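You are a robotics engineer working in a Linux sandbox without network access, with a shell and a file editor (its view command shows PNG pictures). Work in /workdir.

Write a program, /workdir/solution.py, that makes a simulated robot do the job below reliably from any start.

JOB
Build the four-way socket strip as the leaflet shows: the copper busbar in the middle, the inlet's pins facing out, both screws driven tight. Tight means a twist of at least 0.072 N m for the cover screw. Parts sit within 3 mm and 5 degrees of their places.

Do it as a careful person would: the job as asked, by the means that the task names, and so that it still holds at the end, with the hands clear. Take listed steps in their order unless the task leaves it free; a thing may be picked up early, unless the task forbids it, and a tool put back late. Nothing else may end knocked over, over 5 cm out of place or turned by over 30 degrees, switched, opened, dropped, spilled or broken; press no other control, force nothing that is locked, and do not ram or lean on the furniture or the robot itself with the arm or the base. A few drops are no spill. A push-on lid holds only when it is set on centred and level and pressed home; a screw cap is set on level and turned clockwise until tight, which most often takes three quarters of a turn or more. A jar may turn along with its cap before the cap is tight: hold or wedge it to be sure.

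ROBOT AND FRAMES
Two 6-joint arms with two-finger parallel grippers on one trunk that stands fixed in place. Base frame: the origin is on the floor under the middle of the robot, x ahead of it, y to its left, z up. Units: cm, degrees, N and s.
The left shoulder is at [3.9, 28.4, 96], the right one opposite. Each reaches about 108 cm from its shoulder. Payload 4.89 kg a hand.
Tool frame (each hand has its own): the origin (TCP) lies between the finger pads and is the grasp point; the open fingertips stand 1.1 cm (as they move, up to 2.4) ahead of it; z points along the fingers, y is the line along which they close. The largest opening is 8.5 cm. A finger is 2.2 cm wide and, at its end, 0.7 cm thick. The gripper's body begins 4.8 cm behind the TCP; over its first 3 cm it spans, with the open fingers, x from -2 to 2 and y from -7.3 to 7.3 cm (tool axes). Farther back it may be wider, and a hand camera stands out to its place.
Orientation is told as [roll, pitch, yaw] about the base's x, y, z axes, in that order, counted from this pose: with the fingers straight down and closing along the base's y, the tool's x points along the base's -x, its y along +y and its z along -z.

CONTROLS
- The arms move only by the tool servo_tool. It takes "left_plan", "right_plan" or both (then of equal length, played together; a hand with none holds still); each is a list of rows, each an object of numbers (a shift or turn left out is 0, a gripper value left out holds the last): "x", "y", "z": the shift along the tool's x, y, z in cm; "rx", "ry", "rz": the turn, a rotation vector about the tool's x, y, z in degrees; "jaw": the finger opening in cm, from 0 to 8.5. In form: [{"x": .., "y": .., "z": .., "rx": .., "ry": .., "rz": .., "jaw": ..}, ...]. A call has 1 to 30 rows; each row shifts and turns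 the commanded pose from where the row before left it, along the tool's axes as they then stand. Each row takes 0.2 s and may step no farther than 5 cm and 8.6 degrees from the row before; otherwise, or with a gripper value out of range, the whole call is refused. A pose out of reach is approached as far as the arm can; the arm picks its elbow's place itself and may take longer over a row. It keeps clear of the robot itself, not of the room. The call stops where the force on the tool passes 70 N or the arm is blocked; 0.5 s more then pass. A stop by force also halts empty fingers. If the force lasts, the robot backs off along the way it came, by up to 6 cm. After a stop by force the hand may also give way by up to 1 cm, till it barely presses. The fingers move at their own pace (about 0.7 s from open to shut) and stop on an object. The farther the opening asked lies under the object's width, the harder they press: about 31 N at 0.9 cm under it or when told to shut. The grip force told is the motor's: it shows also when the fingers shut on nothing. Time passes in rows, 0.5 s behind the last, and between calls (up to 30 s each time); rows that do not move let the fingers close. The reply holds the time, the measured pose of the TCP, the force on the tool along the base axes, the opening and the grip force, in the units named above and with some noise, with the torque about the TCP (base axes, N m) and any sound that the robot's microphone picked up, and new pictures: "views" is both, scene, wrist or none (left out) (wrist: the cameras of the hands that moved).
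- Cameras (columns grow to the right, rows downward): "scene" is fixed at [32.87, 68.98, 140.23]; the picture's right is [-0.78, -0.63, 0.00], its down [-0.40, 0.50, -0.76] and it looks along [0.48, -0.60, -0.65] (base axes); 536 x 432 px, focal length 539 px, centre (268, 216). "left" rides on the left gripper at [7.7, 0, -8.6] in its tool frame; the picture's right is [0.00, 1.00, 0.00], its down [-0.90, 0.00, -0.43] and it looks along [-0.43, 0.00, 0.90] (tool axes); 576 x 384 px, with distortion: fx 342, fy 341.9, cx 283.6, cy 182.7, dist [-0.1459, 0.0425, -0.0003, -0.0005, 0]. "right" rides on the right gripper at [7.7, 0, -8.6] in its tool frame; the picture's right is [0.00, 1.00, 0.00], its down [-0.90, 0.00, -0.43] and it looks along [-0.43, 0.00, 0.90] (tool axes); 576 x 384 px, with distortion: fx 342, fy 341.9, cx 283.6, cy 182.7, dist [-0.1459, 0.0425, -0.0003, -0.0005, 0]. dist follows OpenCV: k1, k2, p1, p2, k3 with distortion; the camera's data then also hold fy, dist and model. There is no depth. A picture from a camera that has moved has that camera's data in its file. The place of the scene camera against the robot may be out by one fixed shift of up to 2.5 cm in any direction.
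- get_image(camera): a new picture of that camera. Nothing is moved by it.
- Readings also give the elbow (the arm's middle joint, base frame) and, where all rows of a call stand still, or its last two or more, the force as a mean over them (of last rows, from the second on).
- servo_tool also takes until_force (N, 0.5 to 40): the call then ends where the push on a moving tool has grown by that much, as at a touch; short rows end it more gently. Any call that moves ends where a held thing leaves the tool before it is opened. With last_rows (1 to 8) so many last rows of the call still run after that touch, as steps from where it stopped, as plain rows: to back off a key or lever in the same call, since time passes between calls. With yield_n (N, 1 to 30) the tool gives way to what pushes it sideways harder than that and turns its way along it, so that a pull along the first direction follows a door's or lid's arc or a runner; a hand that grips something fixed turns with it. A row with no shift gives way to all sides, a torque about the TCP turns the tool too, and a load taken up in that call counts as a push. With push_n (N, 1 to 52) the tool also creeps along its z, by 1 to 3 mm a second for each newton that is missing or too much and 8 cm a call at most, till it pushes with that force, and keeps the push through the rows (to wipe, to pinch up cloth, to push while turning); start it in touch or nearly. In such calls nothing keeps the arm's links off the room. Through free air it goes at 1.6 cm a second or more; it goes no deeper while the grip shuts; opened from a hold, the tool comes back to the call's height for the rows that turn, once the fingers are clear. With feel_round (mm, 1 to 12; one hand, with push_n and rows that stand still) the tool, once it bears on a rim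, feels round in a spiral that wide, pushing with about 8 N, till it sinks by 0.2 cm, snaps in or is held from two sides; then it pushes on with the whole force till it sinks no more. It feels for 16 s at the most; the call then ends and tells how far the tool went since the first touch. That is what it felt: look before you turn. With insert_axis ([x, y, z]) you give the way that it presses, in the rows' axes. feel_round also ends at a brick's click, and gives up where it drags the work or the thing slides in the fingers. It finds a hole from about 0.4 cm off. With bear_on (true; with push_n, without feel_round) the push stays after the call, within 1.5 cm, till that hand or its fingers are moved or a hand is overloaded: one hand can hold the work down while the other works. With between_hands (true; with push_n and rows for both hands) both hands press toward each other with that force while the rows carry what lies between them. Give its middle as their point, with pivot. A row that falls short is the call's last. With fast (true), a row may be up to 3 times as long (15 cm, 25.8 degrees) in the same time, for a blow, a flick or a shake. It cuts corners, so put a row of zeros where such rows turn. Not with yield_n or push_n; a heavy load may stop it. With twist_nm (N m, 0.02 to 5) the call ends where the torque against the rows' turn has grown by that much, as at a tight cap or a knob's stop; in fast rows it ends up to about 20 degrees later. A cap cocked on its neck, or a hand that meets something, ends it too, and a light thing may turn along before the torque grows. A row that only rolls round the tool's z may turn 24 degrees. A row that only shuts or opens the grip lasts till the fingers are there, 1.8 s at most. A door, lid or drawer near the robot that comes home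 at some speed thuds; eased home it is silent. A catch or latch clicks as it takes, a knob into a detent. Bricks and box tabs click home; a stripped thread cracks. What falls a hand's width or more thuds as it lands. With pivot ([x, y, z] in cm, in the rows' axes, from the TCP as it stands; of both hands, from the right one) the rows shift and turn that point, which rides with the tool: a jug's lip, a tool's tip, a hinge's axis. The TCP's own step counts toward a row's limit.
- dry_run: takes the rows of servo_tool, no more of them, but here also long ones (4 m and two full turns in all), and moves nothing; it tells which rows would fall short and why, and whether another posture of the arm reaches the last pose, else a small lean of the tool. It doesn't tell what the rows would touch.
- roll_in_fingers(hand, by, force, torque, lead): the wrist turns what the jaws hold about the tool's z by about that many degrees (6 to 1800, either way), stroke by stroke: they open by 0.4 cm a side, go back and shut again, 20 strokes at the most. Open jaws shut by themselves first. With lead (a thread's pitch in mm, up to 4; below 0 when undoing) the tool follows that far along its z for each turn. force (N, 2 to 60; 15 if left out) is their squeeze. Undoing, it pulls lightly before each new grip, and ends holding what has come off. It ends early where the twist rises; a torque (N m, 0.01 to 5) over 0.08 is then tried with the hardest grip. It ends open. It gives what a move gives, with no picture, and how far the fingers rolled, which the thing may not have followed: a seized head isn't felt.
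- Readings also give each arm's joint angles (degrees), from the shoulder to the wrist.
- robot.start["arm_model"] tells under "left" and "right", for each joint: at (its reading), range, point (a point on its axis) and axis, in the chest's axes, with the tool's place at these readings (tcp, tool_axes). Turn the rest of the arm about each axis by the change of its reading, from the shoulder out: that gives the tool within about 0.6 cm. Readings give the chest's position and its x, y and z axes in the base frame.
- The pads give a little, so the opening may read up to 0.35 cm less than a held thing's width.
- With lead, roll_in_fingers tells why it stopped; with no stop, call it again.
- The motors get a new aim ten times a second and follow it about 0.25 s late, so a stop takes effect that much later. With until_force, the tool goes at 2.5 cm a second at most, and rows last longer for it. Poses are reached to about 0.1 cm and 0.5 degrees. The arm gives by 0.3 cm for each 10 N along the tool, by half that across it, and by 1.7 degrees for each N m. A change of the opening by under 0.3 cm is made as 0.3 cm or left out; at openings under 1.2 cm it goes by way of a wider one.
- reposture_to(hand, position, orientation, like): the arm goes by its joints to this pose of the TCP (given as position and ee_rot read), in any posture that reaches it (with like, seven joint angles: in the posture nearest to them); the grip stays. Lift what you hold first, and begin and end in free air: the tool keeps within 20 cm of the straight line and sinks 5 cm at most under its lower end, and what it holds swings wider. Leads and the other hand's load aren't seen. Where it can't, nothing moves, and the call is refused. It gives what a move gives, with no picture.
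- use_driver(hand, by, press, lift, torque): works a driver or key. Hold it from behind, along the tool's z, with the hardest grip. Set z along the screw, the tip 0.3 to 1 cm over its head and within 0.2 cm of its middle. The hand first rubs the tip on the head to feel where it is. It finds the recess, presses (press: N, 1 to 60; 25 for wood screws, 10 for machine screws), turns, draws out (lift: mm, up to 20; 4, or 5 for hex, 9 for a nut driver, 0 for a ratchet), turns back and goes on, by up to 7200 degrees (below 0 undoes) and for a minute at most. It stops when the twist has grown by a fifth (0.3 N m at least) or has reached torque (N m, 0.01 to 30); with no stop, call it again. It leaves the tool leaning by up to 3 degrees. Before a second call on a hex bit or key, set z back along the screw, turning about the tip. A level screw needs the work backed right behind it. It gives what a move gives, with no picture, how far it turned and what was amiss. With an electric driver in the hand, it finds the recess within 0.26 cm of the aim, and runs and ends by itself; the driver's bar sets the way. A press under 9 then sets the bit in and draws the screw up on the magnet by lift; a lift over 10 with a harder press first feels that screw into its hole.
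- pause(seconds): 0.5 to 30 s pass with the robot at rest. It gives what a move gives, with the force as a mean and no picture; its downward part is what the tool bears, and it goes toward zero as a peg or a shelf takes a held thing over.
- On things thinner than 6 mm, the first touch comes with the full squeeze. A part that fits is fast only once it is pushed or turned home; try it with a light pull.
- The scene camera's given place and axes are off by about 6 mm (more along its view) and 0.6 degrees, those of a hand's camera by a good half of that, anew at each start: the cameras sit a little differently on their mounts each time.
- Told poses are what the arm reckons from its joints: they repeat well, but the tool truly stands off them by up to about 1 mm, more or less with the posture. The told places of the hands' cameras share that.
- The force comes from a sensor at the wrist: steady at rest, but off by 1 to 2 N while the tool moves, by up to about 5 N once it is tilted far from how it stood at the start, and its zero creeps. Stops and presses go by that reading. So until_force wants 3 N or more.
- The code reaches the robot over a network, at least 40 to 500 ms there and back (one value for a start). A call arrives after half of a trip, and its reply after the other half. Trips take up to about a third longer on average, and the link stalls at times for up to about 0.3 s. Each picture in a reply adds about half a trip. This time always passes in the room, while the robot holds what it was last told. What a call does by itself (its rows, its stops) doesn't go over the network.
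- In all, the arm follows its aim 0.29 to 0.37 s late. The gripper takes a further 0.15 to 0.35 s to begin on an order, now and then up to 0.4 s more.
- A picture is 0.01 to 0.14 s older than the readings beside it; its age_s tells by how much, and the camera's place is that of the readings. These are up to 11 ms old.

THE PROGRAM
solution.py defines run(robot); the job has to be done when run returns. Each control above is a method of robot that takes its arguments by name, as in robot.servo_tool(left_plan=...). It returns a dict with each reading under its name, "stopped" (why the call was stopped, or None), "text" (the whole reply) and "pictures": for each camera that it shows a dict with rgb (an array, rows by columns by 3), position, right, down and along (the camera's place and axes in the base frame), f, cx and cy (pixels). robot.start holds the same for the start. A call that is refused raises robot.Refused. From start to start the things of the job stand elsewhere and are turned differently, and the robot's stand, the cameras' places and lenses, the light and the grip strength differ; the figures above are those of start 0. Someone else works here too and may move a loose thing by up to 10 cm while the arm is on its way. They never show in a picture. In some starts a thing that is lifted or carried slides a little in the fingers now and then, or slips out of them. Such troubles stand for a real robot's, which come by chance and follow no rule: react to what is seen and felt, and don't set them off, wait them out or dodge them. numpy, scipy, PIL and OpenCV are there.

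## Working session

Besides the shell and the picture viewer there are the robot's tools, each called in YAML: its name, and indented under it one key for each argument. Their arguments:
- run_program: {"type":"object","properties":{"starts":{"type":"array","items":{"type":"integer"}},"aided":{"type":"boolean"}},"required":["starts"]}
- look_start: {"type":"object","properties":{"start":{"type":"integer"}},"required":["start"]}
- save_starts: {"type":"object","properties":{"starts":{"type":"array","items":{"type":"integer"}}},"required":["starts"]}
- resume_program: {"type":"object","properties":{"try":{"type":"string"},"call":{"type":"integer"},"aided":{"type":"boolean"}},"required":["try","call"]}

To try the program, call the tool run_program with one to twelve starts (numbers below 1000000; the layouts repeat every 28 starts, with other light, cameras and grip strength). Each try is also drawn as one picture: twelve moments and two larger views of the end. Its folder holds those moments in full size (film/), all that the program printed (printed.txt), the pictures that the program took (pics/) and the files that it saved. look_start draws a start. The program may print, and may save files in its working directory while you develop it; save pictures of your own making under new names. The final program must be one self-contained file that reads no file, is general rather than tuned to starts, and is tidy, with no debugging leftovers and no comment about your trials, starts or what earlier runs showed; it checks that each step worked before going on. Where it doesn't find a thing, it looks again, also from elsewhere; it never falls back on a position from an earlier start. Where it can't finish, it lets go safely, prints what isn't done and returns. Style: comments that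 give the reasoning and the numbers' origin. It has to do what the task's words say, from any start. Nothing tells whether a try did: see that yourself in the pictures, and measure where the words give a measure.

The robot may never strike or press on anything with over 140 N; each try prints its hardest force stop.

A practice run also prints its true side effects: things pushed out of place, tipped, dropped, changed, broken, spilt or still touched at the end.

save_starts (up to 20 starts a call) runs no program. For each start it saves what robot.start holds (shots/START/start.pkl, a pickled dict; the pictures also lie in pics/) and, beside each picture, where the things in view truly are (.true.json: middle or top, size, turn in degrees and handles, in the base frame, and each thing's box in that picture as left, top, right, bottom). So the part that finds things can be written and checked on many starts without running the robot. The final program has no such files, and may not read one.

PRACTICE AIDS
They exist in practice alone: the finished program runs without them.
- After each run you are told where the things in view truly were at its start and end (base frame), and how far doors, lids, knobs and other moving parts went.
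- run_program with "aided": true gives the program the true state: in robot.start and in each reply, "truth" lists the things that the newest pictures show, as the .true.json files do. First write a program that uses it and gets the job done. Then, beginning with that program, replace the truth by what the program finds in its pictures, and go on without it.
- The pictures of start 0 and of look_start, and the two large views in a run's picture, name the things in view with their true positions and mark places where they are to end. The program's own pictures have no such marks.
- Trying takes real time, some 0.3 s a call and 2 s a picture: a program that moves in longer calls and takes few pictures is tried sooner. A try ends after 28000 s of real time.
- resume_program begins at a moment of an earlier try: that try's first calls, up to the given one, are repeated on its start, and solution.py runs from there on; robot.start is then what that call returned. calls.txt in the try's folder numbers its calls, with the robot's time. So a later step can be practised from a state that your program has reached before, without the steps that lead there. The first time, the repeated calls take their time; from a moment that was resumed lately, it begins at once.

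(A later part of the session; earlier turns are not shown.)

```bash
cd /workdir && cat src/70_grasps.py src/80_worker.py
```

```text
# ---------------------------------------------------------------------------------------------
# Choosing a grasp
# ---------------------------------------------------------------------------------------------

UPRIGHT = (0, -10, 10, -20, 20)  # tilts at which the camera still judges a seat well
ANY_TILT = (0, -15, 15, -25, 25, -35, 35, -42, 42, -47, 47, 55)
RELEASE = 0.55  # by which the jaws open to let go; a change under 0.3 is not made truly
SKEWS = (-15, 15, -30, 30, -45, 45, -60, 60)
DEPTHS = (0.45, 0.52, 0.7, 0.85, 1.0, 1.3, 1.7, 2.2, 2.8, 3.5)  # of the fingertips under a handle's top
PAD = np.array([(x, 0, -back) for x in np.arange(-1.05, 1.1, 0.1) for back in np.arange(0.05, 3.7, 0.1)])


class Grasp(NamedTuple):
    hand: Hand
    tool: np.ndarray  # in the thing's frame as it lies
    held: np.ndarray  # the thing in the tool's frame, once the jaws have squared it
    width: float
    opening: float  # on the way in
    goal: np.ndarray


@functools.cache
def pad_places(half_length, deepest, tilt, depths):
    """Ways to lay a pad on a face that it may go down by `deepest`.

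    Each is (merit, place of the pad's tip along the face and in height over its top). The merit
    grows with the area touched, up to the 4 square cm beyond which the grip is no firmer.
    """
    pad, places = apply(tool_pose((0, 0, 0), 0, tilt), PAD)[:, ::2], []
    for depth in sorted({min(depth, deepest) for depth in depths}):
        height = 1.1 * abs(math.sin(math.radians(tilt))) - depth
        on = pad[pad[:, 1] + height < 0, 0]
        for share in (0, -0.35, 0.35, -0.7, 0.7) if len(on) else ():
            along = share * half_length - on.mean()
            area = 0.01 * np.sum(np.abs(on + along) < half_length)
            if area > min(0.3, 0.25 * half_length * deepest):
                places.append((0.5 * math.log(min(area, 4)) - 0.6 * abs(share), along, height))
    return places


def holds(thing, tilts, skews):
    """Ways to grip a thing as it lies, best first: (merit, tool pose, width, normal of the gripped faces)."""
    T, found = thing.pose, []
    underside = apply(T, thing.kind.hull)[:, 2].min()
    most_level = min(abs((T @ frame)[2, 1]) for frame, _ in thing.kind.handles)
    for rank, (frame, size) in enumerate(thing.kind.handles):
        frame = T @ frame
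        if abs(frame[2, 1]) > min(most_level + 0.15, 0.5):
            continue
        centre, yaw = frame[:3, 3], yaw_and_tilt(frame)[0]
        half_length, half_height = (np.abs(axis @ frame[:3, :3]) @ size / 2 for axis in (flat(0, 0, 0, yaw)[:3, 0], UP))
        low = centre[2] + half_height - underside < 0.9  # a screw is taken with the fingertips on the mat
        foot, top = ((underside + 0.02, centre[2] + 0.1) if low
                     else (max(centre[2] - half_height, underside + 0.25), centre[2] + half_height))
        off_balance = length((centre - thing.middle)[:2]) + 0.1 * (rank > 0) + 10 * abs(frame[2, 1])
        for tilt, flip, skew in itertools.product(tilts, (0, 180), skews):
            lean = tool_pose((0, 0, 0), yaw + flip + skew, tilt)
            missed = sum(length(rotvec(inverse(lean) @ tool)) < 12 for tool in thing.missed_with)
            # Jaws that come askew meet the thing while they are wider open, and so stand higher.
            first_met = min(8.5, (size[1] + 2.2 * math.sin(math.radians(abs(skew)))) / math.cos(math.radians(skew)))
            depths = DEPTHS[-1:] if low else [d for d in DEPTHS if d > 0.44 + tip_reach(size[1]) - tip_reach(first_met)]
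            for merit, along, height in pad_places(round(half_length, 2), round(top - foot, 2), tilt, tuple(depths)):
                tip = tool_pose((along, 0, top + height), 0, tilt) @ pose((0, 0, -tip_reach(size[1])))
                found.append((merit - 0.12 * off_balance - (tilt / 50) ** 2 - abs(skew) / 30 - missed,
                              flat(*centre[:2], 0, yaw + flip + skew) @ tip, size[1], frame[:3, 1] * (-1 if flip else 1)))
    return sorted(found, key=lambda hold: -hold[0])


def righted(tool, screw):
    """A leaning tool's pose once it has swung about a screw's head to 5 degrees beyond upright."""
    return turned(tool, (5 - yaw_and_tilt(tool)[1]) * tool[:3, 1], apply(screw, SCREW_HEAD * UP))


def plan_grasp(bench, hands, thing, goals, tilts=ANY_TILT, skews=(0,), tightest=0.3, tilt_cost=0.0):
    """The best grasp with which a hand can take the thing and leave it at one of the goals.

    With a skew the jaws come at the thing askew and square it as they shut, which lets a leaning
    hand reach farther. `tightest` is the least room that the fingers need at the goal.
    """
    with_it, without_it = bench.obstacles(), bench.obstacles(thing)
    best, best_merit = None, -np.inf

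    def room(obstacles, hand, T, opening, least):
        """A bonus of up to 0.5 for the room around the hand; minus infinity if it has none."""
        return next((bonus for margin, gap, bonus in ((0.75, 0.12, 0.5), (0.3, 0.12, 0.35), (0.1, 0.12, 0.25), (0, 0, 0))
                     if margin >= least and obstacles.admit(hand, T, opening, margin, gap)), -np.inf)

    for merit, tool, width, normal in holds(thing, tilts, skews):
        if merit + 1.1 < best_merit:
            break
        able = [hand for hand in hands if hand.reaches(tool)]
        if not able or not without_it.admit(able[0], tool, width, 0.1, 0.12):
            continue
        squaring = turn_between(normal, tool[:3, 1])
        held = inverse(tool) @ turned(thing.pose, squaring, apply(tool, tip_reach(width) * UP))
        slacks = (2.5, 4, 6) if length(squaring) > 10 else (2, 1.4, 0.9)
        for hand in able:
            openings = [width + slack for slack in slacks if width + slack < 8.6]
            bonus, opening = max((room(with_it, hand, tool, opening, 0.3), opening) for opening in openings)
            for goal in goals:
                there = goal @ inverse(held)
                total = merit + bonus - tilt_cost * abs(yaw_and_tilt(there)[1]) + 0.1 * hand.is_out
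                swings = thing.kind is SCREW and goal[2, 2] > 0.9
                if total + 0.5 > best_merit and hand.can_work_at(there) and (not swings or hand.reaches(righted(there, goal))):
                    total += room(without_it, hand, there, width + RELEASE, tightest)
                    total -= 0.0005 * abs(hand.posture(tool)[1] - hand.posture(there)[1])
                    if total > best_merit:
                        best, best_merit = Grasp(hand, inverse(thing.pose) @ tool, held, width, opening, goal), total
    return best


# ---------------------------------------------------------------------------------------------
# Looking, taking and setting down
# ---------------------------------------------------------------------------------------------

SLIGHT_TURNS = np.array([0, -12, 12, -24, 24])
HEADROOM = 3.0  # under what is carried: it may slide down in the fingers by the length that they hold
MEETING_PLACE = (68, 0, BENCH_TOP + 14)  # of the hands: between them, and well inside the bench's edge


class Worker:
    """What the two hands can do on the bench. One works at a time, while the other is parked."""

    def __init__(self, robot):
        self.robot, self.bench = robot, Bench()
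        self.hands = [Hand(robot, "left"), Hand(robot, "right")]
        self.vain_searches = 0

    def travel(self, hand, goal, jaw=None):
        """Takes the hand from a pose above the things to another, as low as there is room."""
        for other in self.hands:
            if other is not hand and other.is_out and goal is not hand.park and not self.bench.carried_by(other):
                self.travel(other, other.park)
        load = self.bench.carried_by(hand)
        obstacles, start = self.bench.obstacles(*self.hands), hand.pose
        carried = np.vstack([np.empty((0, 3))] + [apply(inverse(start) @ t.pose, t.kind.points[::3]) for t in load])
        (yaw, tilt), (end_yaw, end_tilt) = yaw_and_tilt(start), yaw_and_tilt(goal)
        short = wrap(end_yaw - yaw)
        for height, turn in itertools.product(BENCH_TOP + np.arange(8, 44, 4), (short, short - math.copysign(360, short))):
            stations = np.array([[*start[:3, 3], yaw, tilt], [*start[:2, 3], max(start[2, 3], height), yaw, tilt],
                                 [*goal[:2, 3], max(goal[2, 3], height), yaw + turn, end_tilt],
                                 [*goal[:3, 3], yaw + turn, end_tilt]])
            legs = []
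            for a, b in zip(stations, stations[1:]):
                count = math.ceil(max(length((b - a)[:3]) / 3.2, length((b - a)[3:]) / 6.5))
                legs.append([hand.within_reach(tool_pose(s[:3], *s[3:])) for s in np.linspace(a, b, count + 1)[1:]])
            rolls = [hand.posture(T)[1] for T in [start] + sum(legs, [])]
            limit = max(hand.ROLL_LIMIT, abs(rolls[0])) + 3
            if (np.abs(np.diff(rolls, append=rolls[-1])) < 90).all() and max(map(abs, rolls)) < limit and all(
                    obstacles.admit(hand, T, opening, 1.5, 1.0) and obstacles.clear_of(apply(T, carried), 1.5, HEADROOM)
                    for T in legs[1] for opening in {hand.opening, jaw or hand.opening}):
                hand.go(*sum(legs, [])[:-1], goal, step=4.5, jaw=jaw)
                return
        raise Setback("there is no free way for the hand")

    def viewpoints(self, hand, point, distance):
        """Poses from which the hand's camera looks at a point."""
        obstacles = self.bench.obstacles()
        for yaw, tilt in itertools.product(range(-180, 180, 30), (0, -20, 20, 40)):
            T = tool_pose((0, 0, 0), yaw, tilt)
            T = shifted(T, point - apply(T @ hand.mount, distance * UP))
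            if hand.reaches(T, 2) and obstacles.admit(hand, T, 8.5, 1.5, 2.5):
                yield T

    def look_round(self, point, count, distance, hands=None):
        """Views of a point from sides as different as can be reached."""
        for distance in distance + np.arange(0, 30, 5):
            poses, hand = max((([*self.viewpoints(hand, point, distance)], hand) for hand in hands or self.hands),
                              key=lambda found: len(found[0]) + 5 * found[1].is_out)
            if len(poses) >= 2 * count:
                break
        chosen = []
        for _ in range(min(count, len(poses))):
            chosen.append(max(poses, key=lambda T: min([length(rotvec(inverse(T) @ other)) for other in chosen] + [100])
                              - 0.1 * length(rotvec(inverse(T) @ hand.pose))))
        chosen.sort(key=lambda T: hand.posture(T)[1] * (1 if hand.posture(hand.pose)[1] < 0 else -1))
        views = []
        for T in chosen:
            self.travel(hand, T, jaw=8.5)
            views.append(hand.look())
        return views

    def overview(self, aside=0):
        """Views of the whole bench from 30 cm above it, four from each hand."""
        views = []
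        for hand in self.hands:
            outer, inner = (36, 10) if hand.side > 0 else (-44, -16)
            for x, y, tilt in ((61, outer, 0), (61, inner, 0), (81, inner, -6), (81, outer, -6)):
                T = tool_pose((x - abs(aside) / 3, y + aside, BENCH_TOP + 30), -aside, tilt)
                self.travel(hand, hand.within_reach(T), jaw=8.5)
                views.append(hand.look())
        return views

    def look_for(self, things, least):
        """Seeks each thing from close by, around the place where it was last."""
        for thing in things:
            thing.lose()
            middle = np.r_[np.clip(thing.middle[:2], *WORK_AREA.T), BENCH_TOP]
            views = self.look_round(middle, 3, 22 + thing.kind.radius / 2)
            self.bench.review(views)
            area = middle[:2, None] + np.array([-1, 1]) * (STRAYING + 3 + thing.kind.radius)
            self.bench.take_stock(views, area, least, fallen=True)
            self.note("looked for", thing.kind.name, least, thing.lost or (_f(thing.quality), _f(thing.pose)), [t.kind.name for t in self.bench.lost])  # DEV

    def search_bench(self):
        """Seeks the lost things all over the bench, from other places each time."""
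        for aside in (0, 10, -10):
            sought = self.bench.lost
            if sought:
                self.bench.take_stock(self.overview(aside), fallen=True)
                self.look_for([thing for thing in sought if not thing.lost], 0.3)
        self.bench.stock = [thing for thing in self.bench.stock if not (thing.lost and thing.kind in (RACK, SCREW_BLOCK))]
        if self.bench.lost:
            self.vain_searches += 1
            raise Setback(f"the {self.bench.lost[0].kind.name} is nowhere to be seen")

    def find_lost(self):
        self.look_for(self.bench.lost, 0.42)
        self.search_bench()

    def confirm(self, thing, views):
        """Corrects a thing's pose by these views, and tells whether it still is about where it was."""
        kind, before, others = thing.kind, thing.pose, self.bench.others(thing)
        start = right_way_round(kind, before, views, others)
        fits = [fit(self.bench.shape_of(thing), start, views, ON_BENCH, others, doubt) for doubt in (0, 0.7)]
        T, quality = max(fits, key=lambda found: found[1] - 0.1 * length((found[0] - start)[:3, 3]))
        self.note("confirm", kind.name, quality, inverse(before) @ T, *[f[1] for f in fits])  # DEV
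        if quality < 0.3:
            thing.lose()
            raise Setback(f"the {kind.name} is no longer where it was")
        if kind is LENS and T[2, 2] > 0.9:  # it is round, so its yaw means nothing
            T = T @ flat(0, 0, 0, yaw_of(before) - yaw_of(T))
        thing.put(right_way_round(kind, T, views, others))
        return length((T - before)[:3, 3]) < 0.8 and length(rotvec(inverse(before) @ thing.pose)) < 12

    def take(self, thing, grasp, lift=True):
        """Picks a thing up, unless a last look shows it elsewhere. Tells whether it did."""
        hand = grasp.hand
        self.travel(hand, hand.within_reach(raised(thing.pose @ grasp.tool, 7)), jaw=grasp.opening)
        if not self.confirm(thing.root, [hand.look()]):
            return False
        target = thing.pose @ grasp.tool
        on_mat = apply(target, hand_points(round(grasp.width, 1)))[:, 2].min() < BENCH_TOP + 0.1
        thing.missed_with.append(target)  # until it proves good
        hand.go(raised(target, 4.5))
        hand.lower(target, *((0.3, 0.1) if on_mat else (0, 0.2)))
        if hand.pose[2, 3] > target[2, 3] + 0.25:
            thing.root.lose()
            raise Setback(f"the fingers met something on the way to the {thing.kind.name}")
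        hand.grip()
        if thing.first_taken_at is None:
            thing.first_taken_at = thing.pose
        # The jaws centre and square the thing; its other offsets stay as they were on the bench.
        miss = target[:3, :3].T @ ((target - hand.pose)[:3, 3] * (1, 1, not on_mat))
        thing.put(hand.pose @ pose(miss * (1, 0, 1)) @ grasp.held, hand)
        self.note("gripped", thing.kind.name, hand.opening, grasp.width, inverse(hand.pose) @ target)  # DEV
        if lift:
            hand.rise(9 if thing.kind is DRIVER else 4.5)
        if not max(0.08, grasp.width - 0.35) < hand.opening < grasp.width + 0.6:
            raise Setback(f"the {thing.kind.name} is not in the jaws as it should be")
        thing.missed_with.clear()
        return True

    def fetch(self, thing, plan, hands):
        """Gets a thing into one of these hands with a grasp made by `plan`, moving it first if none suits."""
        for _ in range(7):
            grasp = plan()
            self.note("plan", thing.kind.name, grasp)  # DEV
            if not grasp:
                self.bring_near(thing.root, plan, hands)
            elif self.take(thing, grasp):
                return grasp
        raise Setback(f"the {thing.kind.name} could not be taken")

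    def measure_held(self, thing, view):
        """Finds how a thing sits in the jaws. A slide down can be allowed for, but no other shift."""
        hand = thing.holder
        pads = hand.pose @ hand.pads
        T, quality = fit_in_jaws(thing.kind, thing.pose, view, self.bench.others(thing), pads)
        self.note("held", thing.kind.name, quality, inverse(pads) @ T @ inverse(thing.pose) @ pads)  # DEV
        across = (apply(T, thing.kind.middle) - thing.middle) @ pads[:3, :2]
        if quality < 0.28 or (length(across) > 0.22 and thing.kind is not DRIVER):
            raise Setback(f"the {thing.kind.name} has shifted in the fingers")
        thing.put(T, hand)

    def let_go(self, thing, T, holder=None):
        hand = thing.holder
        hand.set_jaw(hand.opening + RELEASE)
        thing.put(T, holder)
        hand.rise(7)

    def set_down(self, thing, goal):
        hand, target = thing.holder, goal @ inverse(thing.local)
        self.travel(hand, hand.within_reach(raised(target, 4.5)))
        hand.lower(target, 0.8)
        self.note("set down", hand.pose[2, 3] - target[2, 3])  # DEV
        self.let_go(thing, goal)

    def open_places(self, thing, rest, hands, suits=lambda T: True):
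        """Places for a thing with room around it, within easy reach of these hands if possible."""
        def beyond_reach(points):
            return 0.5 * sum(np.maximum(length(points.mean(2) - hand.shoulder[:2]) - 84, 0) for hand in hands)

        yaws = yaw_of(thing.pose) + SLIGHT_TURNS if thing.kind in LOADED else range(0, 360, 30)
        for enough in (3.5, 8, 14):  # a leaning hand needs room for its whole length
            places = [T for _, T in self.bench.free_places(thing, rest, yaws, beyond_reach, enough) if suits(T)]
            if places:
                break
        return places if thing.kind in LOADED else [alike for T in places for alike in thing.kind.alike(T)]

    def put_aside(self, thing):
        """Sets a held thing down on the bench in any way that it can lie; failing that, leaning toward one."""
        hand, obstacles = thing.holder, self.bench.obstacles(thing)
        for lean, rest in itertools.product((0, 30, -30), thing.kind.rests):
            for goal in self.open_places(thing, rest, [hand]):
                goal = turned(goal, lean * (goal @ inverse(thing.local))[:3, 1], apply(goal, thing.kind.middle))
                goal = raised(goal, BENCH_TOP - apply(goal, thing.kind.hull)[:, 2].min())
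                there = goal @ inverse(thing.local)
                if hand.can_work_at(there) and obstacles.admit(hand, raised(there, 0.5), hand.opening + RELEASE, 0.3, 0):
                    return self.set_down(thing, goal)
        raise Setback(f"there is no place to put the {thing.kind.name} down")

    def can_slide(self, thing, grasp):
        obstacles = self.bench.obstacles(thing)
        return thing.kind in LOADED and all(
            obstacles.clear_of(apply(T, thing.kind.points), 0.3, 0)
            and obstacles.admit(grasp.hand, T @ inverse(grasp.held), grasp.width, 0.3, 0.12)
            for T in on_the_way(thing.pose, grasp.goal, 20))

    def move(self, thing, goals):
        """Takes a thing to one of these poses on the bench; tells whether any grasp allows that."""
        for skews in ((0,), SKEWS) if goals else ():
            grasp = plan_grasp(self.bench, self.hands, thing, goals, ANY_TILT, skews)
            if not grasp:
                continue
            slides = self.can_slide(thing, grasp)
            tips_over = angle_between(thing.pose[2, :3], grasp.goal[2, :3]) > 30
            self.note("move", thing.kind.name, grasp, slides)  # DEV
            if not self.take(thing, grasp, lift=not slides):
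                return True
            if slides:
                grasp.hand.go(grasp.goal @ inverse(thing.local), step=0.8)
                self.let_go(thing, grasp.goal)
            else:
                self.set_down(thing, grasp.goal)
            if tips_over:
                self.look_for([thing], 0.3)
                self.search_bench()
            return True
        return False

    def meeting(self, thing, taker):
        """Where a long thing, held by its side, can be taken by its top: the hands lean toward each other.

        Gives the giver's pose, the taker's in the thing's frame, and the width that the taker grips.
        """
        giver, found = thing.holder, []
        for yaw, lean, flip, (frame, size) in itertools.product(range(0, 360, 20), (-45, 45), (0, 180), thing.kind.handles):
            T = flat(*MEETING_PLACE, yaw) @ pose(turn=lean * X) @ pose(-thing.kind.middle)
            grip = frame @ tool_pose((0, 0, tip_reach(size[1]) - 0.1 * size[2]), flip)
            poses = {giver: T @ inverse(thing.local), taker: T @ grip}
            if frame[2, 2] > 0.9 and all(hand.reaches(at, 5) and at[2, 2] < -0.5 and at[1, 2] * hand.side < -0.5
                                         for hand, at in poses.items()):
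                giving, taking = (apply(at, hand_points(6.0)) for at in poses.values())
                if KDTree(giving).query(taking)[0].min() > 1.5:
                    effort = sum(abs(hand.posture(at)[1]) for hand, at in poses.items()) + 10 * abs(frame[0, 3])
                    found.append((effort, poses[giver], grip, size[1]))
        if not found:
            raise Setback(f"the hands cannot pass the {thing.kind.name} to each other")
        return min(found, key=lambda meeting: meeting[0])[1:]

    def hand_over(self, thing):
        giver, kind = thing.holder, thing.kind
        taker = next(hand for hand in self.hands if hand is not giver)
        for last_try in (False, True):
            giving, grip, width = self.meeting(thing, taker)
            self.travel(giver, giving)
            self.travel(taker, thing.pose @ grip @ pose((0, 0, -14)), jaw=min(width + 3, 8.5))
            try:
                taker.back_off(-9)
                views = [taker.look()]
                T, quality = fit(kind, thing.pose, views, (0.3, 0.1, 0.3, 0.1, 8, 0.1), (), 0.7, giver.pose @ giver.pads)
                self.note("offered", quality, inverse(thing.pose) @ T, len(kind.marks) and mark_contrast(kind, T, views, ()))  # DEV
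                thing.put(T if quality > 0.3 else thing.pose, giver)
                if len(kind.marks) and mark_contrast(kind, thing.pose, views, ()) < 0.25 and not last_try:
                    thing.put(thing.pose @ turned(np.eye(4), 180 * X, kind.middle), giver)  # that was its underside
                    continue
                taker.go(thing.pose @ grip, step=0.6)
                taker.grip()
                if taker.opening > 0.08:
                    thing.put(thing.pose, taker)
                    return giver.set_jaw(giver.opening + 2)
            finally:
                (taker if thing.holder is giver else giver).back_off(14)
        raise Setback(f"the other hand missed the {kind.name}")

    def stand_up(self, thing):
        """Stands a thing that is too long for the jaws up from its side; tells whether any grasp allows that."""
        grasp = plan_grasp(self.bench, self.hands, thing, [raised(thing.pose, 8)], UPRIGHT)
        if grasp and self.take(thing, grasp):
            self.hand_over(thing)
            self.put_aside(thing)
            self.look_for([thing], 0.3)
            self.search_bench()
        return grasp is not None

    def bring_near(self, thing, plan, hands):
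        """Moves a thing that is too far, hemmed in or tipped over to where `plan` finds a grasp.

        Failing that, it is turned onto a side, from which it may be stood up, or at least brought nearer.
        """
        def suits(goal):
            before = thing.pose
            thing.put(goal)
            grasp = plan()
            thing.put(before)
            return grasp is not None

        if thing.kind in (COPPER, BRASS, COVER) and abs(thing.pose[2, 2]) < 0.5 and self.stand_up(thing):
            return
        usual, *tipped = thing.kind.rests
        if not (self.move(thing, self.open_places(thing, usual, hands, suits))
                or any(self.move(thing, self.open_places(thing, rest, hands)) for rest in tipped)):
            thing.lose()
            raise Setback(f"no hand can take the {thing.kind.name} where it lies")
```

```bash
cd /workdir && cat src/90_job.py; cat dev/e14.py; cat dev/devtail.py; cat dev/build.sh
```

```text
# ---------------------------------------------------------------------------------------------
# The job
# ---------------------------------------------------------------------------------------------

# Seats in the base. Within a step of the leaflet, the parts that need the fingers beside them
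# go in before their neighbours.
BUSBAR_SEATS = [(4.8, -1.4), (4.8, 1.4), (4.8, 0)]  # brass, brass, copper
SMALL_SEATS = {SURGE_BLOCK: (-12.2, 1.3), CUTOUT: (-12.2, -1.3), LENS: (-6.2, -1.7), INLET: (-15, 0), ROCKER: (-9.2, 0)}
# A screw is taken from the mat and held upright by one grasp, so the hand leans at both ends.
SCREW_TILTS = (60, 55)
SCREW_ENTRY = 0.8  # how deep it goes before the leaning fingertips meet the cover; its thread begins 0.75 deeper
# Places around a hole that leave no gap if the hole takes a tip within 1 of its middle. A grasp errs most along x.
PECKS = sorted(np.vstack([disc(2.8, corners=6)[:, ::-1], disc(5.4, corners=12)]), key=lambda at: length(at * (1, 1.3)))
# For the slender things: within what distance their hole takes the tip, and how far it then sinks at least.
SLENDER = {SCREW: (0.1, 0.5), DRIVER: (0.2, 0.2)}
TIGHT = 0.13  # N m: well over the 0.072 asked for, and half of what turns the whole strip on the mat


class Seat(NamedTuple):
    holder: Thing
    local: np.ndarray  # the part's pose in its holder
    depth: float  # how much higher the part stands when it bears on the rim

    @property
    def pose(self):
        return self.holder.pose @ self.local

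    def turned_like(self, part, T):
        """This seat in the one of the part's equivalent turns that is nearest to T."""
        return self._replace(local=min(part.kind.alike(self.local),
                                       key=lambda local: length(rotvec(inverse(T) @ self.holder.pose @ local))))

    def holds(self, part):
        """Is the part here, with no corner of it left up on the rim?"""
        misses = [apply(part.pose, part.kind.hull) - apply(T, part.kind.hull) for T in part.kind.alike(self.pose)]
        play, sunk = (1, 1.5) if part.kind in SLENDER else (0.5, 0.5)  # a screw may be on its thread, or driven
        return any(length(miss[:, :2]).max() < play and -sunk < miss[:, 2].min() and miss[:, 2].max() < 0.6 * self.depth
                   for miss in misses)


class Assembly(Worker):
    def __init__(self, robot):
        super().__init__(robot)
        self.base, self.cover, self.driver, self.block = (self.bench.all(kind)[0]
                                                          for kind in (BASE, COVER, DRIVER, DRIVER_BLOCK))
        self.driving_hand = None
        stock = self.bench.all
        busbars, inserts = zip(stock(BRASS) + stock(COPPER), BUSBAR_SEATS), zip(stock(INSERT), ((x, 0) for x in SOCKETS))
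        self.seats = {  # in the leaflet's order
            **{part: Seat(self.base, pose((*place, POCKET_FLOOR)), 0.7) for part, place in [*busbars, *inserts]},
            **{part: Seat(insert, pose((0, 0, RECESS_FLOOR)), 0.3) for part, insert in zip(stock(SHUTTER), stock(INSERT))},
            **{stock(kind)[0]: Seat(self.base, pose((*place, POCKET_FLOOR)), 0.7) for kind, place in SMALL_SEATS.items()}}

    def survey(self):
        """Finds everything, and the error of each hand's camera from views of the base."""
        views = self.overview()
        self.bench.map_room(views)
        self.bench.take_stock(views)
        if self.base.lost:
            self.search_bench()
        self.bench.map_room(views)
        for hand in self.hands[::-1]:
            point = min((apply(self.base.pose, (x, 0, 1)) for x in (-8, 0, 8)), key=lambda p: length(p - hand.shoulder))
            close = self.look_round(point, 6, 21, [hand])
            T, agreement = calibrate(hand, BASE, self.base.pose, close)
            self.note("calibrated", hand.name, agreement, hand.mount, T)  # DEV
            views += close
        for thing in self.bench.stock:
            thing.lose()
        self.bench.take_stock(views)
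        self.note("missing", [thing.kind.name for thing in self.bench.lost])  # DEV
        self.search_bench()
        self.bench.map_room(views)
        self.driving_hand = min(self.hands, key=lambda hand: length(hand.shoulder - self.block.middle))

    def aim_at(self, part, seat):
        """Measures the held part and what takes it in one picture, so that the arm's errors cancel."""
        view = part.holder.look()
        self.measure_held(part, view)
        return self.confirm(seat.holder.root, [view])

    def push_in(self, part, seat):
        """Lowers the held part into its seat, and lets go."""
        hand, over = part.holder, seat.depth + 4

        def goal(height):
            return hand.within_reach(raised(seat.pose @ inverse(part.local), height))

        for _ in range(3):
            if part.kind is COVER:  # it has the parts to clear, and is held aside since it would hide the base
                over = STRIP_TOP + HEADROOM
                self.travel(hand, hand.within_reach(shifted(goal(over), 6.5 * seat.pose[:3, 1] * np.sign(-seat.pose[0, 1]))))
            else:
                self.travel(hand, goal(over))
            if not self.aim_at(part, seat):
                continue
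            if not hand.reaches(seat.pose @ inverse(part.local), 0.6):
                break
            hand.go(goal(over))
            hand.descend(goal(seat.depth + 1.6), goal(seat.depth + 0.6))
            if part.kind is not COVER and not self.aim_at(part, seat):
                continue
            hand.settle(goal(seat.depth + 0.6), part.kind.radius)
            self.note("settled", inverse(goal(seat.depth + 0.6)) @ hand.pose)  # DEV
            if self.feel_in(part, seat):
                if part.kind is SCREW:
                    self.onto_thread(part, seat)
                return self.let_go(part, seat.pose)
            hand.rise(2)
        raise Setback(f"the {part.kind.name} does not go into its seat")

    def feel_in(self, part, seat):
        """Takes the held part down from right over its seat, and tells whether it has gone home."""
        hand, depth, press = part.holder, seat.depth, 4 if part.kind is SCREW else 12
        goal = seat.pose @ inverse(part.local)

        def gap():
            return hand.pose[2, 3] - goal[2, 3]

        def is_home():  # the screwdriver drops the rest of the way
            return gap() < (1 if part.kind is DRIVER else 0.6 * min(depth, 0.5))

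        hand.touch(raised(goal, -0.8), press)
        self.note("touch gap", gap(), inverse(goal) @ hand.pose, hand.force)  # DEV
        if part.kind in SLENDER:  # it would fold over in the fingers if it were rubbed on the rim
            capture, entry = SLENDER[part.kind]
            for at in itertools.takewhile(lambda _: gap() > depth - entry, PECKS):
                beside = shifted(goal, flat(0, 0, 0, yaw_and_tilt(goal)[0])[:3, :2] @ at * capture)
                hand.go(raised(hand.pose, 1.6), raised(beside, depth + 1.4), raised(beside, depth + 0.5), step=0.6)
                hand.touch(raised(beside, -0.8), press)
                self.note("peck", at, flat(0, 0, 0, -yaw_and_tilt(hand.pose)[0])[:3, :3] @ (hand.pose - goal)[:3, 3])  # DEV
            if gap() > depth - entry:
                return False
        if not is_home():
            hand.play([hand.pose] * 3, push_n=10, feel_round=3, insert_axis=[*map(float, -hand.pose[2, :3])])
            hand.touch(raised(hand.pose, -depth - 0.8), press)
            self.note("felt", gap(), inverse(goal) @ hand.pose, hand.force)  # DEV
        return is_home()

    def onto_thread(self, screw, seat):
        """Rights the hand, so that its fingertips clear the cover, and lowers the screw as far as it goes.

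        Let go any higher, a screw can bounce out of its hole.
        """
        hand, start = screw.holder, screw.holder.pose
        head = apply(screw.pose, SCREW_HEAD * UP)
        swing = rotvec(righted(start, screw.pose) @ inverse(start))
        hand.play([turned(start, share * swing, head) for share in [*np.linspace(0, 1, 19)[1:], 1]])  # 2 degrees a row
        self.note("swung", hand.force, apply(screw.pose, SCREW_HEAD * UP) - head, head - seat.pose[:3, 3])  # DEV
        hand.touch(raised(hand.pose, -1.3), 4, 0.1)
        self.note("on thread", apply(screw.pose, SCREW_HEAD * UP) - head, hand.force)  # DEV

    def sits(self, part, seat, views):
        """Measures from these views how the part has come to sit, and tells whether that is as it should."""
        if part.kind is SCREW:  # on its thread, its head is 0.45 cm above the cover, and may lean 0.2 cm aside
            head, plain = find_head(raised(seat.pose, SCREW_ENTRY), views)
            self.note("head", head, plain)  # DEV
            return plain > 0.6 and length(head[:2]) < 0.35

        def misplaced(T):
            return apply(T, part.kind.hull) - apply(seat.pose, part.kind.hull)

        shape, others = self.bench.shape_of(part), self.bench.others(part)
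        fits = [fit(shape, seat.pose, views, ANY_POSE, others, doubt) for doubt in (0, 0.7)]
        T, quality = max(fits, key=lambda found: found[1] - 0.15 * min(1, length(misplaced(found[0])).max()))
        if part.kind is COVER and quality > 0.4 and np.abs(misplaced(T)[:, 2]).max() < 0.25:
            self.base.put(flat(*T[:2, 3], BENCH_TOP, yaw_of(T)))  # it is down all round, so the hidden base went with it
        part.put(right_way_round(part.kind, T, views, others) if part.kind is INLET else T)
        self.note("inspect", part.kind.name, quality, inverse(seat.pose) @ T, seat.holds(part), *[f[1] for f in fits])  # DEV
        return quality > (0.25 if part.kind is DRIVER else 0.3) and seat.holds(part)

    def inspect(self, part, seat):
        views = self.look_round(part.middle, 3, 18 + part.kind.radius / 3)
        if part.kind is not COVER:
            self.confirm(seat.holder.root, views)
        if not self.sits(part, seat, views):
            part.lose()
            raise Setback(f"the {part.kind.name} does not sit as it should")
        part.put(seat.pose, seat.holder)

    def fit_part(self, part, seat, tilts=UPRIGHT):
        def plan():
            return plan_grasp(self.bench, self.hands, part, part.kind.alike(seat.pose), tilts, tightest=0, tilt_cost=0.02)

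        if part.holder is not seat.holder:
            grasp = None if seat.holds(part) else self.fetch(part, plan, self.hands)
            seat = seat.turned_like(part, grasp.goal if grasp else part.pose)
            if grasp:
                self.push_in(part, seat)
            self.inspect(part, seat)

    def check_parts(self):
        """Looks the parts over once more, and refits any that later work has jolted out of its seat."""
        views = [view for x in (-11, 0, 9) for view in self.look_round(apply(self.base.pose, (x, 0, 2)), 2, 21)]
        self.confirm(self.base, views)
        for part, seat in self.seats.items():
            if part.holder is seat.holder and part.kind not in (COPPER, BRASS):  # the inserts hold those down
                seat = seat.turned_like(part, part.pose)
                if self.sits(part, seat, views):
                    part.put(seat.pose, seat.holder)
                else:
                    part.lose()
        self.find_lost()
        for part, seat in self.seats.items():
            self.fit_part(part, seat)

    def place_base(self):
        """Shifts the base, if need be, so that the screwdriver's hand reaches both screws upright."""
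        def beyond_reach(points):
            return np.maximum(length(points - self.driving_hand.shoulder[:2]).max(-1) - 88, 0)

        for _ in range(4):
            if beyond_reach(apply(self.base.pose, [(x, 0, 0) for x in SCREW_HOLES])[:, :2]) < 1:
                return
            places = self.bench.free_places(self.base, np.eye(4), yaw_of(self.base.pose) + SLIGHT_TURNS, beyond_reach)
            if not self.move(self.base, [T for merit, T in places if merit > places[0][0] - 0.3]):
                break
        raise Setback("there is no place for the base within the screwdriver's reach")

    def fit_cover(self):
        cover, seat = self.cover, Seat(self.base, pose((0, 0, COVER_SEAT)), 0.5)
        if not seat.holds(cover):
            if apply(cover.pose, COVER.hull)[:, 2].max() > BENCH_TOP + 3.5 and cover.pose[2, 2] > 0.7:  # it is on askew
                self.fetch(cover, lambda: plan_grasp(self.bench, self.hands, cover, [raised(cover.pose, 8)]), self.hands)
                self.put_aside(cover)
            self.place_base()
            self.check_parts()
        self.fit_part(cover, seat)

    def drive(self, screw, seat):
        driver, hand = self.driver, self.driving_hand

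        def plan():
            return plan_grasp(self.bench, [hand], driver, DRIVER.alike(raised(driver.pose, 5)), (0,))

        def goal(height):
            """The tool's pose with the tip that high over the cover, and the wrist in the middle of its range."""
            tip = raised(seat.pose, SCREW_ENTRY + height)
            return min((tip @ flat(0, 0, 0, yaw) @ inverse(driver.local) for yaw in range(0, 360, 15)),
                       key=lambda T: abs(hand.posture(T)[1]))

        def tip_height():
            return driver.pose[2, 3] - BENCH_TOP - STRIP_TOP

        self.fit_part(screw, seat, SCREW_TILTS)
        if driver.holder is not hand:
            self.put_driver_back()
            self.fetch(driver, plan, [hand])
        for _ in range(3):  # aiming anew also finds out whether the screwdriver has slid in the fingers
            self.travel(hand, goal(4))
            if not self.aim_at(driver, seat):
                continue
            hand.descend(goal(2))
            hand.touch(goal(0), 4, 0.1)
            self.note("head touched", tip_height())  # DEV
            start = goal(tip_height() + 0.7)
            hand.go(raised(start, 1), start, step=0.5)
            hand.settle(start, 10)
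            # Tight, its head is down on the cover, with the tip level with that; loose, it is 0.5 cm higher.
            tight = self.turn_till_tight(hand) and tip_height() < 0.3
            hand.rise(3)
            if tight:
                return
        screw.put(screw.pose)  # to be looked at anew
        raise Setback("the screw does not come tight")

    def turn_till_tight(self, hand):
        """Tells whether the screw has come to resist with the full twist from the very start of a call."""
        for _ in range(8):  # a screw takes 6.5 turns, and a call makes about two
            reply = hand.call("use_driver", hand=hand.name, by=3600, press=10, lift=4, torque=TIGHT)
            self.note("drove", reply["turned"], self.driver.pose[2, 3] - BENCH_TOP - STRIP_TOP, hand.opening)  # DEV
            if hand.opening < 1:
                raise Setback("the screwdriver has slipped out of the fingers")
            grown = "twist" in (reply["stopped"] or "")
            if reply["stopped"] and (not grown or reply["turned"] < 12):
                return grown
        return False

    def put_driver_back(self):
        seat = Seat(self.block, pose((0, 0, BLOCK_FLOOR)), BLOCK_TOP - BLOCK_FLOOR)
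        hand = self.driver.holder
        if isinstance(hand, Hand):
            local = min((seat.local @ flat(0, 0, 0, yaw) for yaw in range(0, 360, 15)),
                        key=lambda T: abs(hand.posture(self.block.pose @ T @ inverse(self.driver.local))[1]))
            seat = seat._replace(local=local)
            self.push_in(self.driver, seat)
            self.inspect(self.driver, seat)
        elif not self.driver.holder:
            self.fit_part(self.driver, seat, (45, 55, -45, -55))

    def tidy_up(self):
        self.put_driver_back()
        block, home = self.block, self.block.first_taken_at
        for _ in range(3):
            if home is None or length((block.pose - home)[:2, 3]) < 2.5:
                return
            # It is square, and was never turned by as much as an eighth of a turn.
            yaw = yaw_of(block.pose) + wrap(yaw_of(home) - yaw_of(block.pose), 90)
            self.move(block, [flat(*home[:3, 3] - short * X, yaw + turn) for turn in (0, -10, 10) for short in (0, 1.5)])
        raise Setback("the screwdriver's block cannot be put back")

    def steps(self):
        """What is to be done and how, in the leaflet's order."""
        screws = [(screw, Seat(self.base, pose((x, 0, STRIP_TOP - SCREW_ENTRY)), SCREW_ENTRY))
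                  for screw, x in zip(self.bench.all(SCREW), SCREW_HOLES)]
        return [("finding the parts", self.survey),
                *((f"fitting the {part.kind.name}", functools.partial(self.fit_part, part, seat))
                  for part, seat in self.seats.items()),
                ("fitting the cover", self.fit_cover),
                *(("setting a screw in", functools.partial(self.fit_part, *screw, SCREW_TILTS)) for screw in screws),
                *(("driving a screw", functools.partial(self.drive, *screw)) for screw in screws),
                ("putting the screwdriver back", self.tidy_up)]

    def free_hands(self):
        """Backs out of whatever went wrong and puts down what the hands still hold."""
        for hand in self.hands:
            if hand.is_out and hand.pose[2, 3] < BENCH_TOP + 25:
                hand.rise(5)
            for thing in [thing for thing in self.bench.stock if thing.holder is hand]:
                hand.set_jaw(0)
                if hand.opening > 0.08 and thing is self.driver:
                    with contextlib.suppress(Setback):
                        self.put_driver_back()
                    if thing.holder is not hand:
                        continue
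                    hand.rise(5)
                    hand.set_jaw(0)
                if hand.opening > 0.08:
                    self.put_aside(thing)
                thing.lose()

    def attempt(self, step):
        """Carries a step out, with a few fresh starts. Returns the last setback if it never worked."""
        last, self.vain_searches = None, 0
        for _ in range(15):
            try:
                if last:
                    self.free_hands()
                    self.find_lost()
                step()
                return None
            except (Setback, ValueError) as setback:  # the latter comes of pictures that show no edge to fit
                self.note("SETBACK", setback if isinstance(setback, Setback) else __import__("traceback").format_exc())  # DEV
                last = setback
                if self.vain_searches > 2:
                    break
        return last

    def work(self):
        steps = self.steps()
        for number, (_, step) in enumerate(steps):
            setback = self.attempt(step)
            if setback:
                print(f"Giving up, since {setback}. Not done: {', '.join(name for name, _ in steps[number:])}.")
                break
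        for finish in [self.free_hands] + [functools.partial(self.travel, hand, hand.park) for hand in self.hands]:
            try:
                finish()
            except Setback as setback:
                print(f"The hands are not clear, since {setback}.")


def run(robot):
    Assembly(robot).work()
def _exp_steps(self):
    steps = _dsteps(self); rng = np.random.default_rng(int(abs(self.hands[0].pose[0, 3]) * 100))
    def once(drop, then):
        done = []
        def f():
            if not done:
                if drop(): done.append(1); raise Setback('dropped on purpose')
            then()
        return 'x', f
    def drop_driver(share):
        def f():
            hand, d = self.driving_hand, self.driver
            self.fetch(d, lambda: plan_grasp(self.bench, [hand], d, DRIVER.alike(raised(d.pose, 5)), (0,)), [hand])
            spot = self.open_places(d, DRIVER.rests[0], [hand])[0]
            to = hand.within_reach(shifted(hand.pose, share * (apply(spot, DRIVER.middle) - d.middle) * (1, 1, 0)))
            hand.go(to, step=3); hand.go(shifted(hand.pose, np.r_[rng.normal(0, 1, 2), 0]), jaw=5); self.note('DROPPED driver'); return True
        return f
    def drop_side(part, roll):
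        def f():
            self.fetch(part, lambda: plan_grasp(self.bench, self.hands, part, [raised(part.pose, 8)], UPRIGHT), self.hands); hand = part.holder
            for spot in self.open_places(part, part.kind.rests[0], self.hands):
                T = turned(raised(spot, 6), roll * spot[:3, 0], apply(raised(spot, 6), part.kind.middle)) @ inverse(part.local)
                if hand.reaches(T, 3) and hand.reaches(raised(spot, 8) @ inverse(part.local), 3): break
            self.travel(hand, raised(spot, 8) @ inverse(part.local)); hand.go(T); hand.set_jaw(8.5); hand.go(raised(spot, 12) @ inverse(part.local)); self.note('DROPPED', part.kind.name); return True
        return f
    bar = self.bench.all(BRASS)[0]
    return [steps[0], once(drop_side(bar, 50), steps[1][1]), once(drop_driver(1), self.put_driver_back), once(drop_driver(0.15), self.put_driver_back), once(drop_driver(0.6), self.put_driver_back),
            once(drop_side(self.cover, 50), lambda: self.fit_part(self.cover, Seat(self.base, pose((0, 0, COVER_SEAT)), 0.5))), steps[-1]]
Assembly.steps = _exp_steps


# DEV ONLY
import pickle, traceback, copy
_LOG = open('log.txt', 'w'); _S = {'t': 0, 'pic': 0, 'call': 0}
def _f(a):
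    if isinstance(a, Grasp):
        T = a.goal @ inverse(a.held)
        return f'{a.hand.name} tool{np.round(a.tool[:3,3],2).tolist()} open {a.opening:.1f} goal{np.round(T[:3,3],1).tolist()} yt{np.round(yaw_and_tilt(T)).tolist()}'
    if isinstance(a, np.ndarray) and a.shape == (4, 4):
        return '[' + ' '.join(f'{x:.2f}' for x in a[:3, 3]) + ' | ' + ' '.join(f'{x:.1f}' for x in rotvec(a)) + ']'
    if isinstance(a, np.ndarray): return str(np.round(a, 2).tolist())
    if isinstance(a, (float, np.floating)): return f'{a:.2f}'
    return str(a)
def _note(self, *a):
    _LOG.write(f"{_S['t']:.0f}s c{_S['call']} p{_S['pic']} " + ' '.join(map(_f, a)) + '\n'); _LOG.flush()
Worker.note = _note
_hn = Hand.note; _SEEN = set()
def _hnote(self, r):
    _S['t'] = r['time_s']
    for t in r.get('truth') or ():
        if t['name'] not in _SEEN: _SEEN.add(t['name']); _note(None, 'TRUTH', {k: v for k, v in t.items() if k != 'box'})
    for l in r.get('text', '').split('\n'):
        if l and not l.startswith(('time_s', 'left_', 'right_', 'chest', 'stops so far')) and 'changed by as much as was asked' not in l and 'joints allow' not in l and _S['call']: _note(None, '   >>', l[:220])
    return _hn(self, r)
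Hand.note = _hnote
_look = Hand.look
def _hlook(self):
    v = _look(self); _S['pic'] += 1
    pic = dict(v.picture); pic['rgb'] = cv2.imencode('.png', pic['rgb'])[1]
    pickle.dump(dict(pic=pic, hand=self.name, opening=self.opening, mount=self.mount, pose=self.pose,
                     things=[(t.kind.name, t.pose, isinstance(t.holder, Hand)) for t in _S['w'].bench.things]), open(f"v{_S['pic']:03d}.pkl", 'wb'))
    return v
Hand.look = _hlook
class _R:
    def __init__(s, r): s.r = r; s.start = r.start; s.Refused = r.Refused
    def __getattr__(s, n):
        def f(**k):
            _S['call'] += 1
            return getattr(s.r, n)(**k)
        return f
_init = Worker.__init__
def _winit(self, robot): _S['w'] = self; _init(self, robot)
Worker.__init__ = _winit
def _save(w, n):
    T = w._all; idx = lambda h: h.name if isinstance(h, Hand) else T.index(h) if h else None
    pickle.dump(dict(things=[(t.kind.name, t.local, idx(t.holder), t.lost, t in w.bench.stock) for t in T], on_mat=np.packbits(w.bench.on_mat), clutter=w.bench.clutter[::5, ::5].copy(),
        hands=[(h.mount, h.pads, h.pose, h.opening) for h in w.hands], home=[t.first_taken_at for t in T], dh=w.driving_hand.name, S={k: v for k, v in _S.items() if k != 'w'}), open(f'state{n:02d}.pkl', 'wb'))
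def _load(w, f):
    d = pickle.load(open(f, 'rb')); K = {k.name: k for k in globals().values() if isinstance(k, Kind)}; T = w._all
    for t, (n, l, h, lost, _) in zip(T, d['things']): t.kind, t.local, t.lost, t.holder = K[n], l, lost, None if h is None else T[h] if isinstance(h, int) else w.hands[h == 'right']
    w.bench.stock = [t for t, x in zip(T, d['things']) if x[4]]
    w.bench.on_mat = np.unpackbits(d['on_mat']).reshape(w.bench.on_mat.shape) > 0; w.bench.clutter = np.kron(d['clutter'], np.ones((5, 5), np.float32))
    for h, x in zip(w.hands, d['hands']): h.mount, h.pads, h.pose, h.opening = x
    w.driving_hand = w.hands[d['dh'] == 'right']
    for t, x in zip(T, d['home']): t.first_taken_at = x
    _S.update(d['S'])
RESUME = None
STOP = 99
SKIP = ()
if SKIP: Assembly.check_parts = lambda self: None
_steps = Assembly.steps
def _dsteps(self):
    first = 0; self._all = list(self.bench.stock); steps = _steps(self)
    if RESUME:
        _load(self, f'/workdir/runs/{RESUME[0]}/state{RESUME[1]:02d}.pkl'); first = RESUME[1]
    def wrap_(n, name, step):
        done = []
        def f():
            if n and not done: _save(self, n); self.note('=== step', n); done.append(1)
            step()
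        return name, f
    return [wrap_(n, *s) for n, s in enumerate(steps) if first <= n < STOP and n not in SKIP]
Assembly.steps = _dsteps
_hinit = Hand.__init__
def _hi(self, robot, name):
    if RESUME: robot.start = pickle.load(open('/workdir/shots/0/start.pkl', 'rb'))
    _hinit(self, robot, name)
Hand.__init__ = _hi
#EXP
_run = run
def run(robot):
    try: _run(_R(robot))
    except Exception:
        _note(None, traceback.format_exc()); print(traceback.format_exc()[-400:])
    print('end', _S['t'], _S['call'], _S['pic'])
#!/bin/bash
# dev/build.sh [run step]: builds solution.py with dev logging; with arguments, for resuming at that step
cd /workdir; cat src/*.py dev/devtail.py > solution.py
if [ -n "$1" ]; then sed -i "s/^RESUME = None/RESUME = ('$1', $2)/" solution.py; grep "=== step $2\$" runs/$1/log.txt; fi
if [ -n "$3" ]; then sed -i "s/^STOP = 99/STOP = $3/" solution.py; fi
if [ -n "$SKIP" ]; then sed -i "s/^SKIP = ()/SKIP = $SKIP/" solution.py; fi
if [ -n "$EXP" ]; then sed -i "/^#EXP/r $EXP" solution.py; fi
python3 -m py_compile solution.py; date
```

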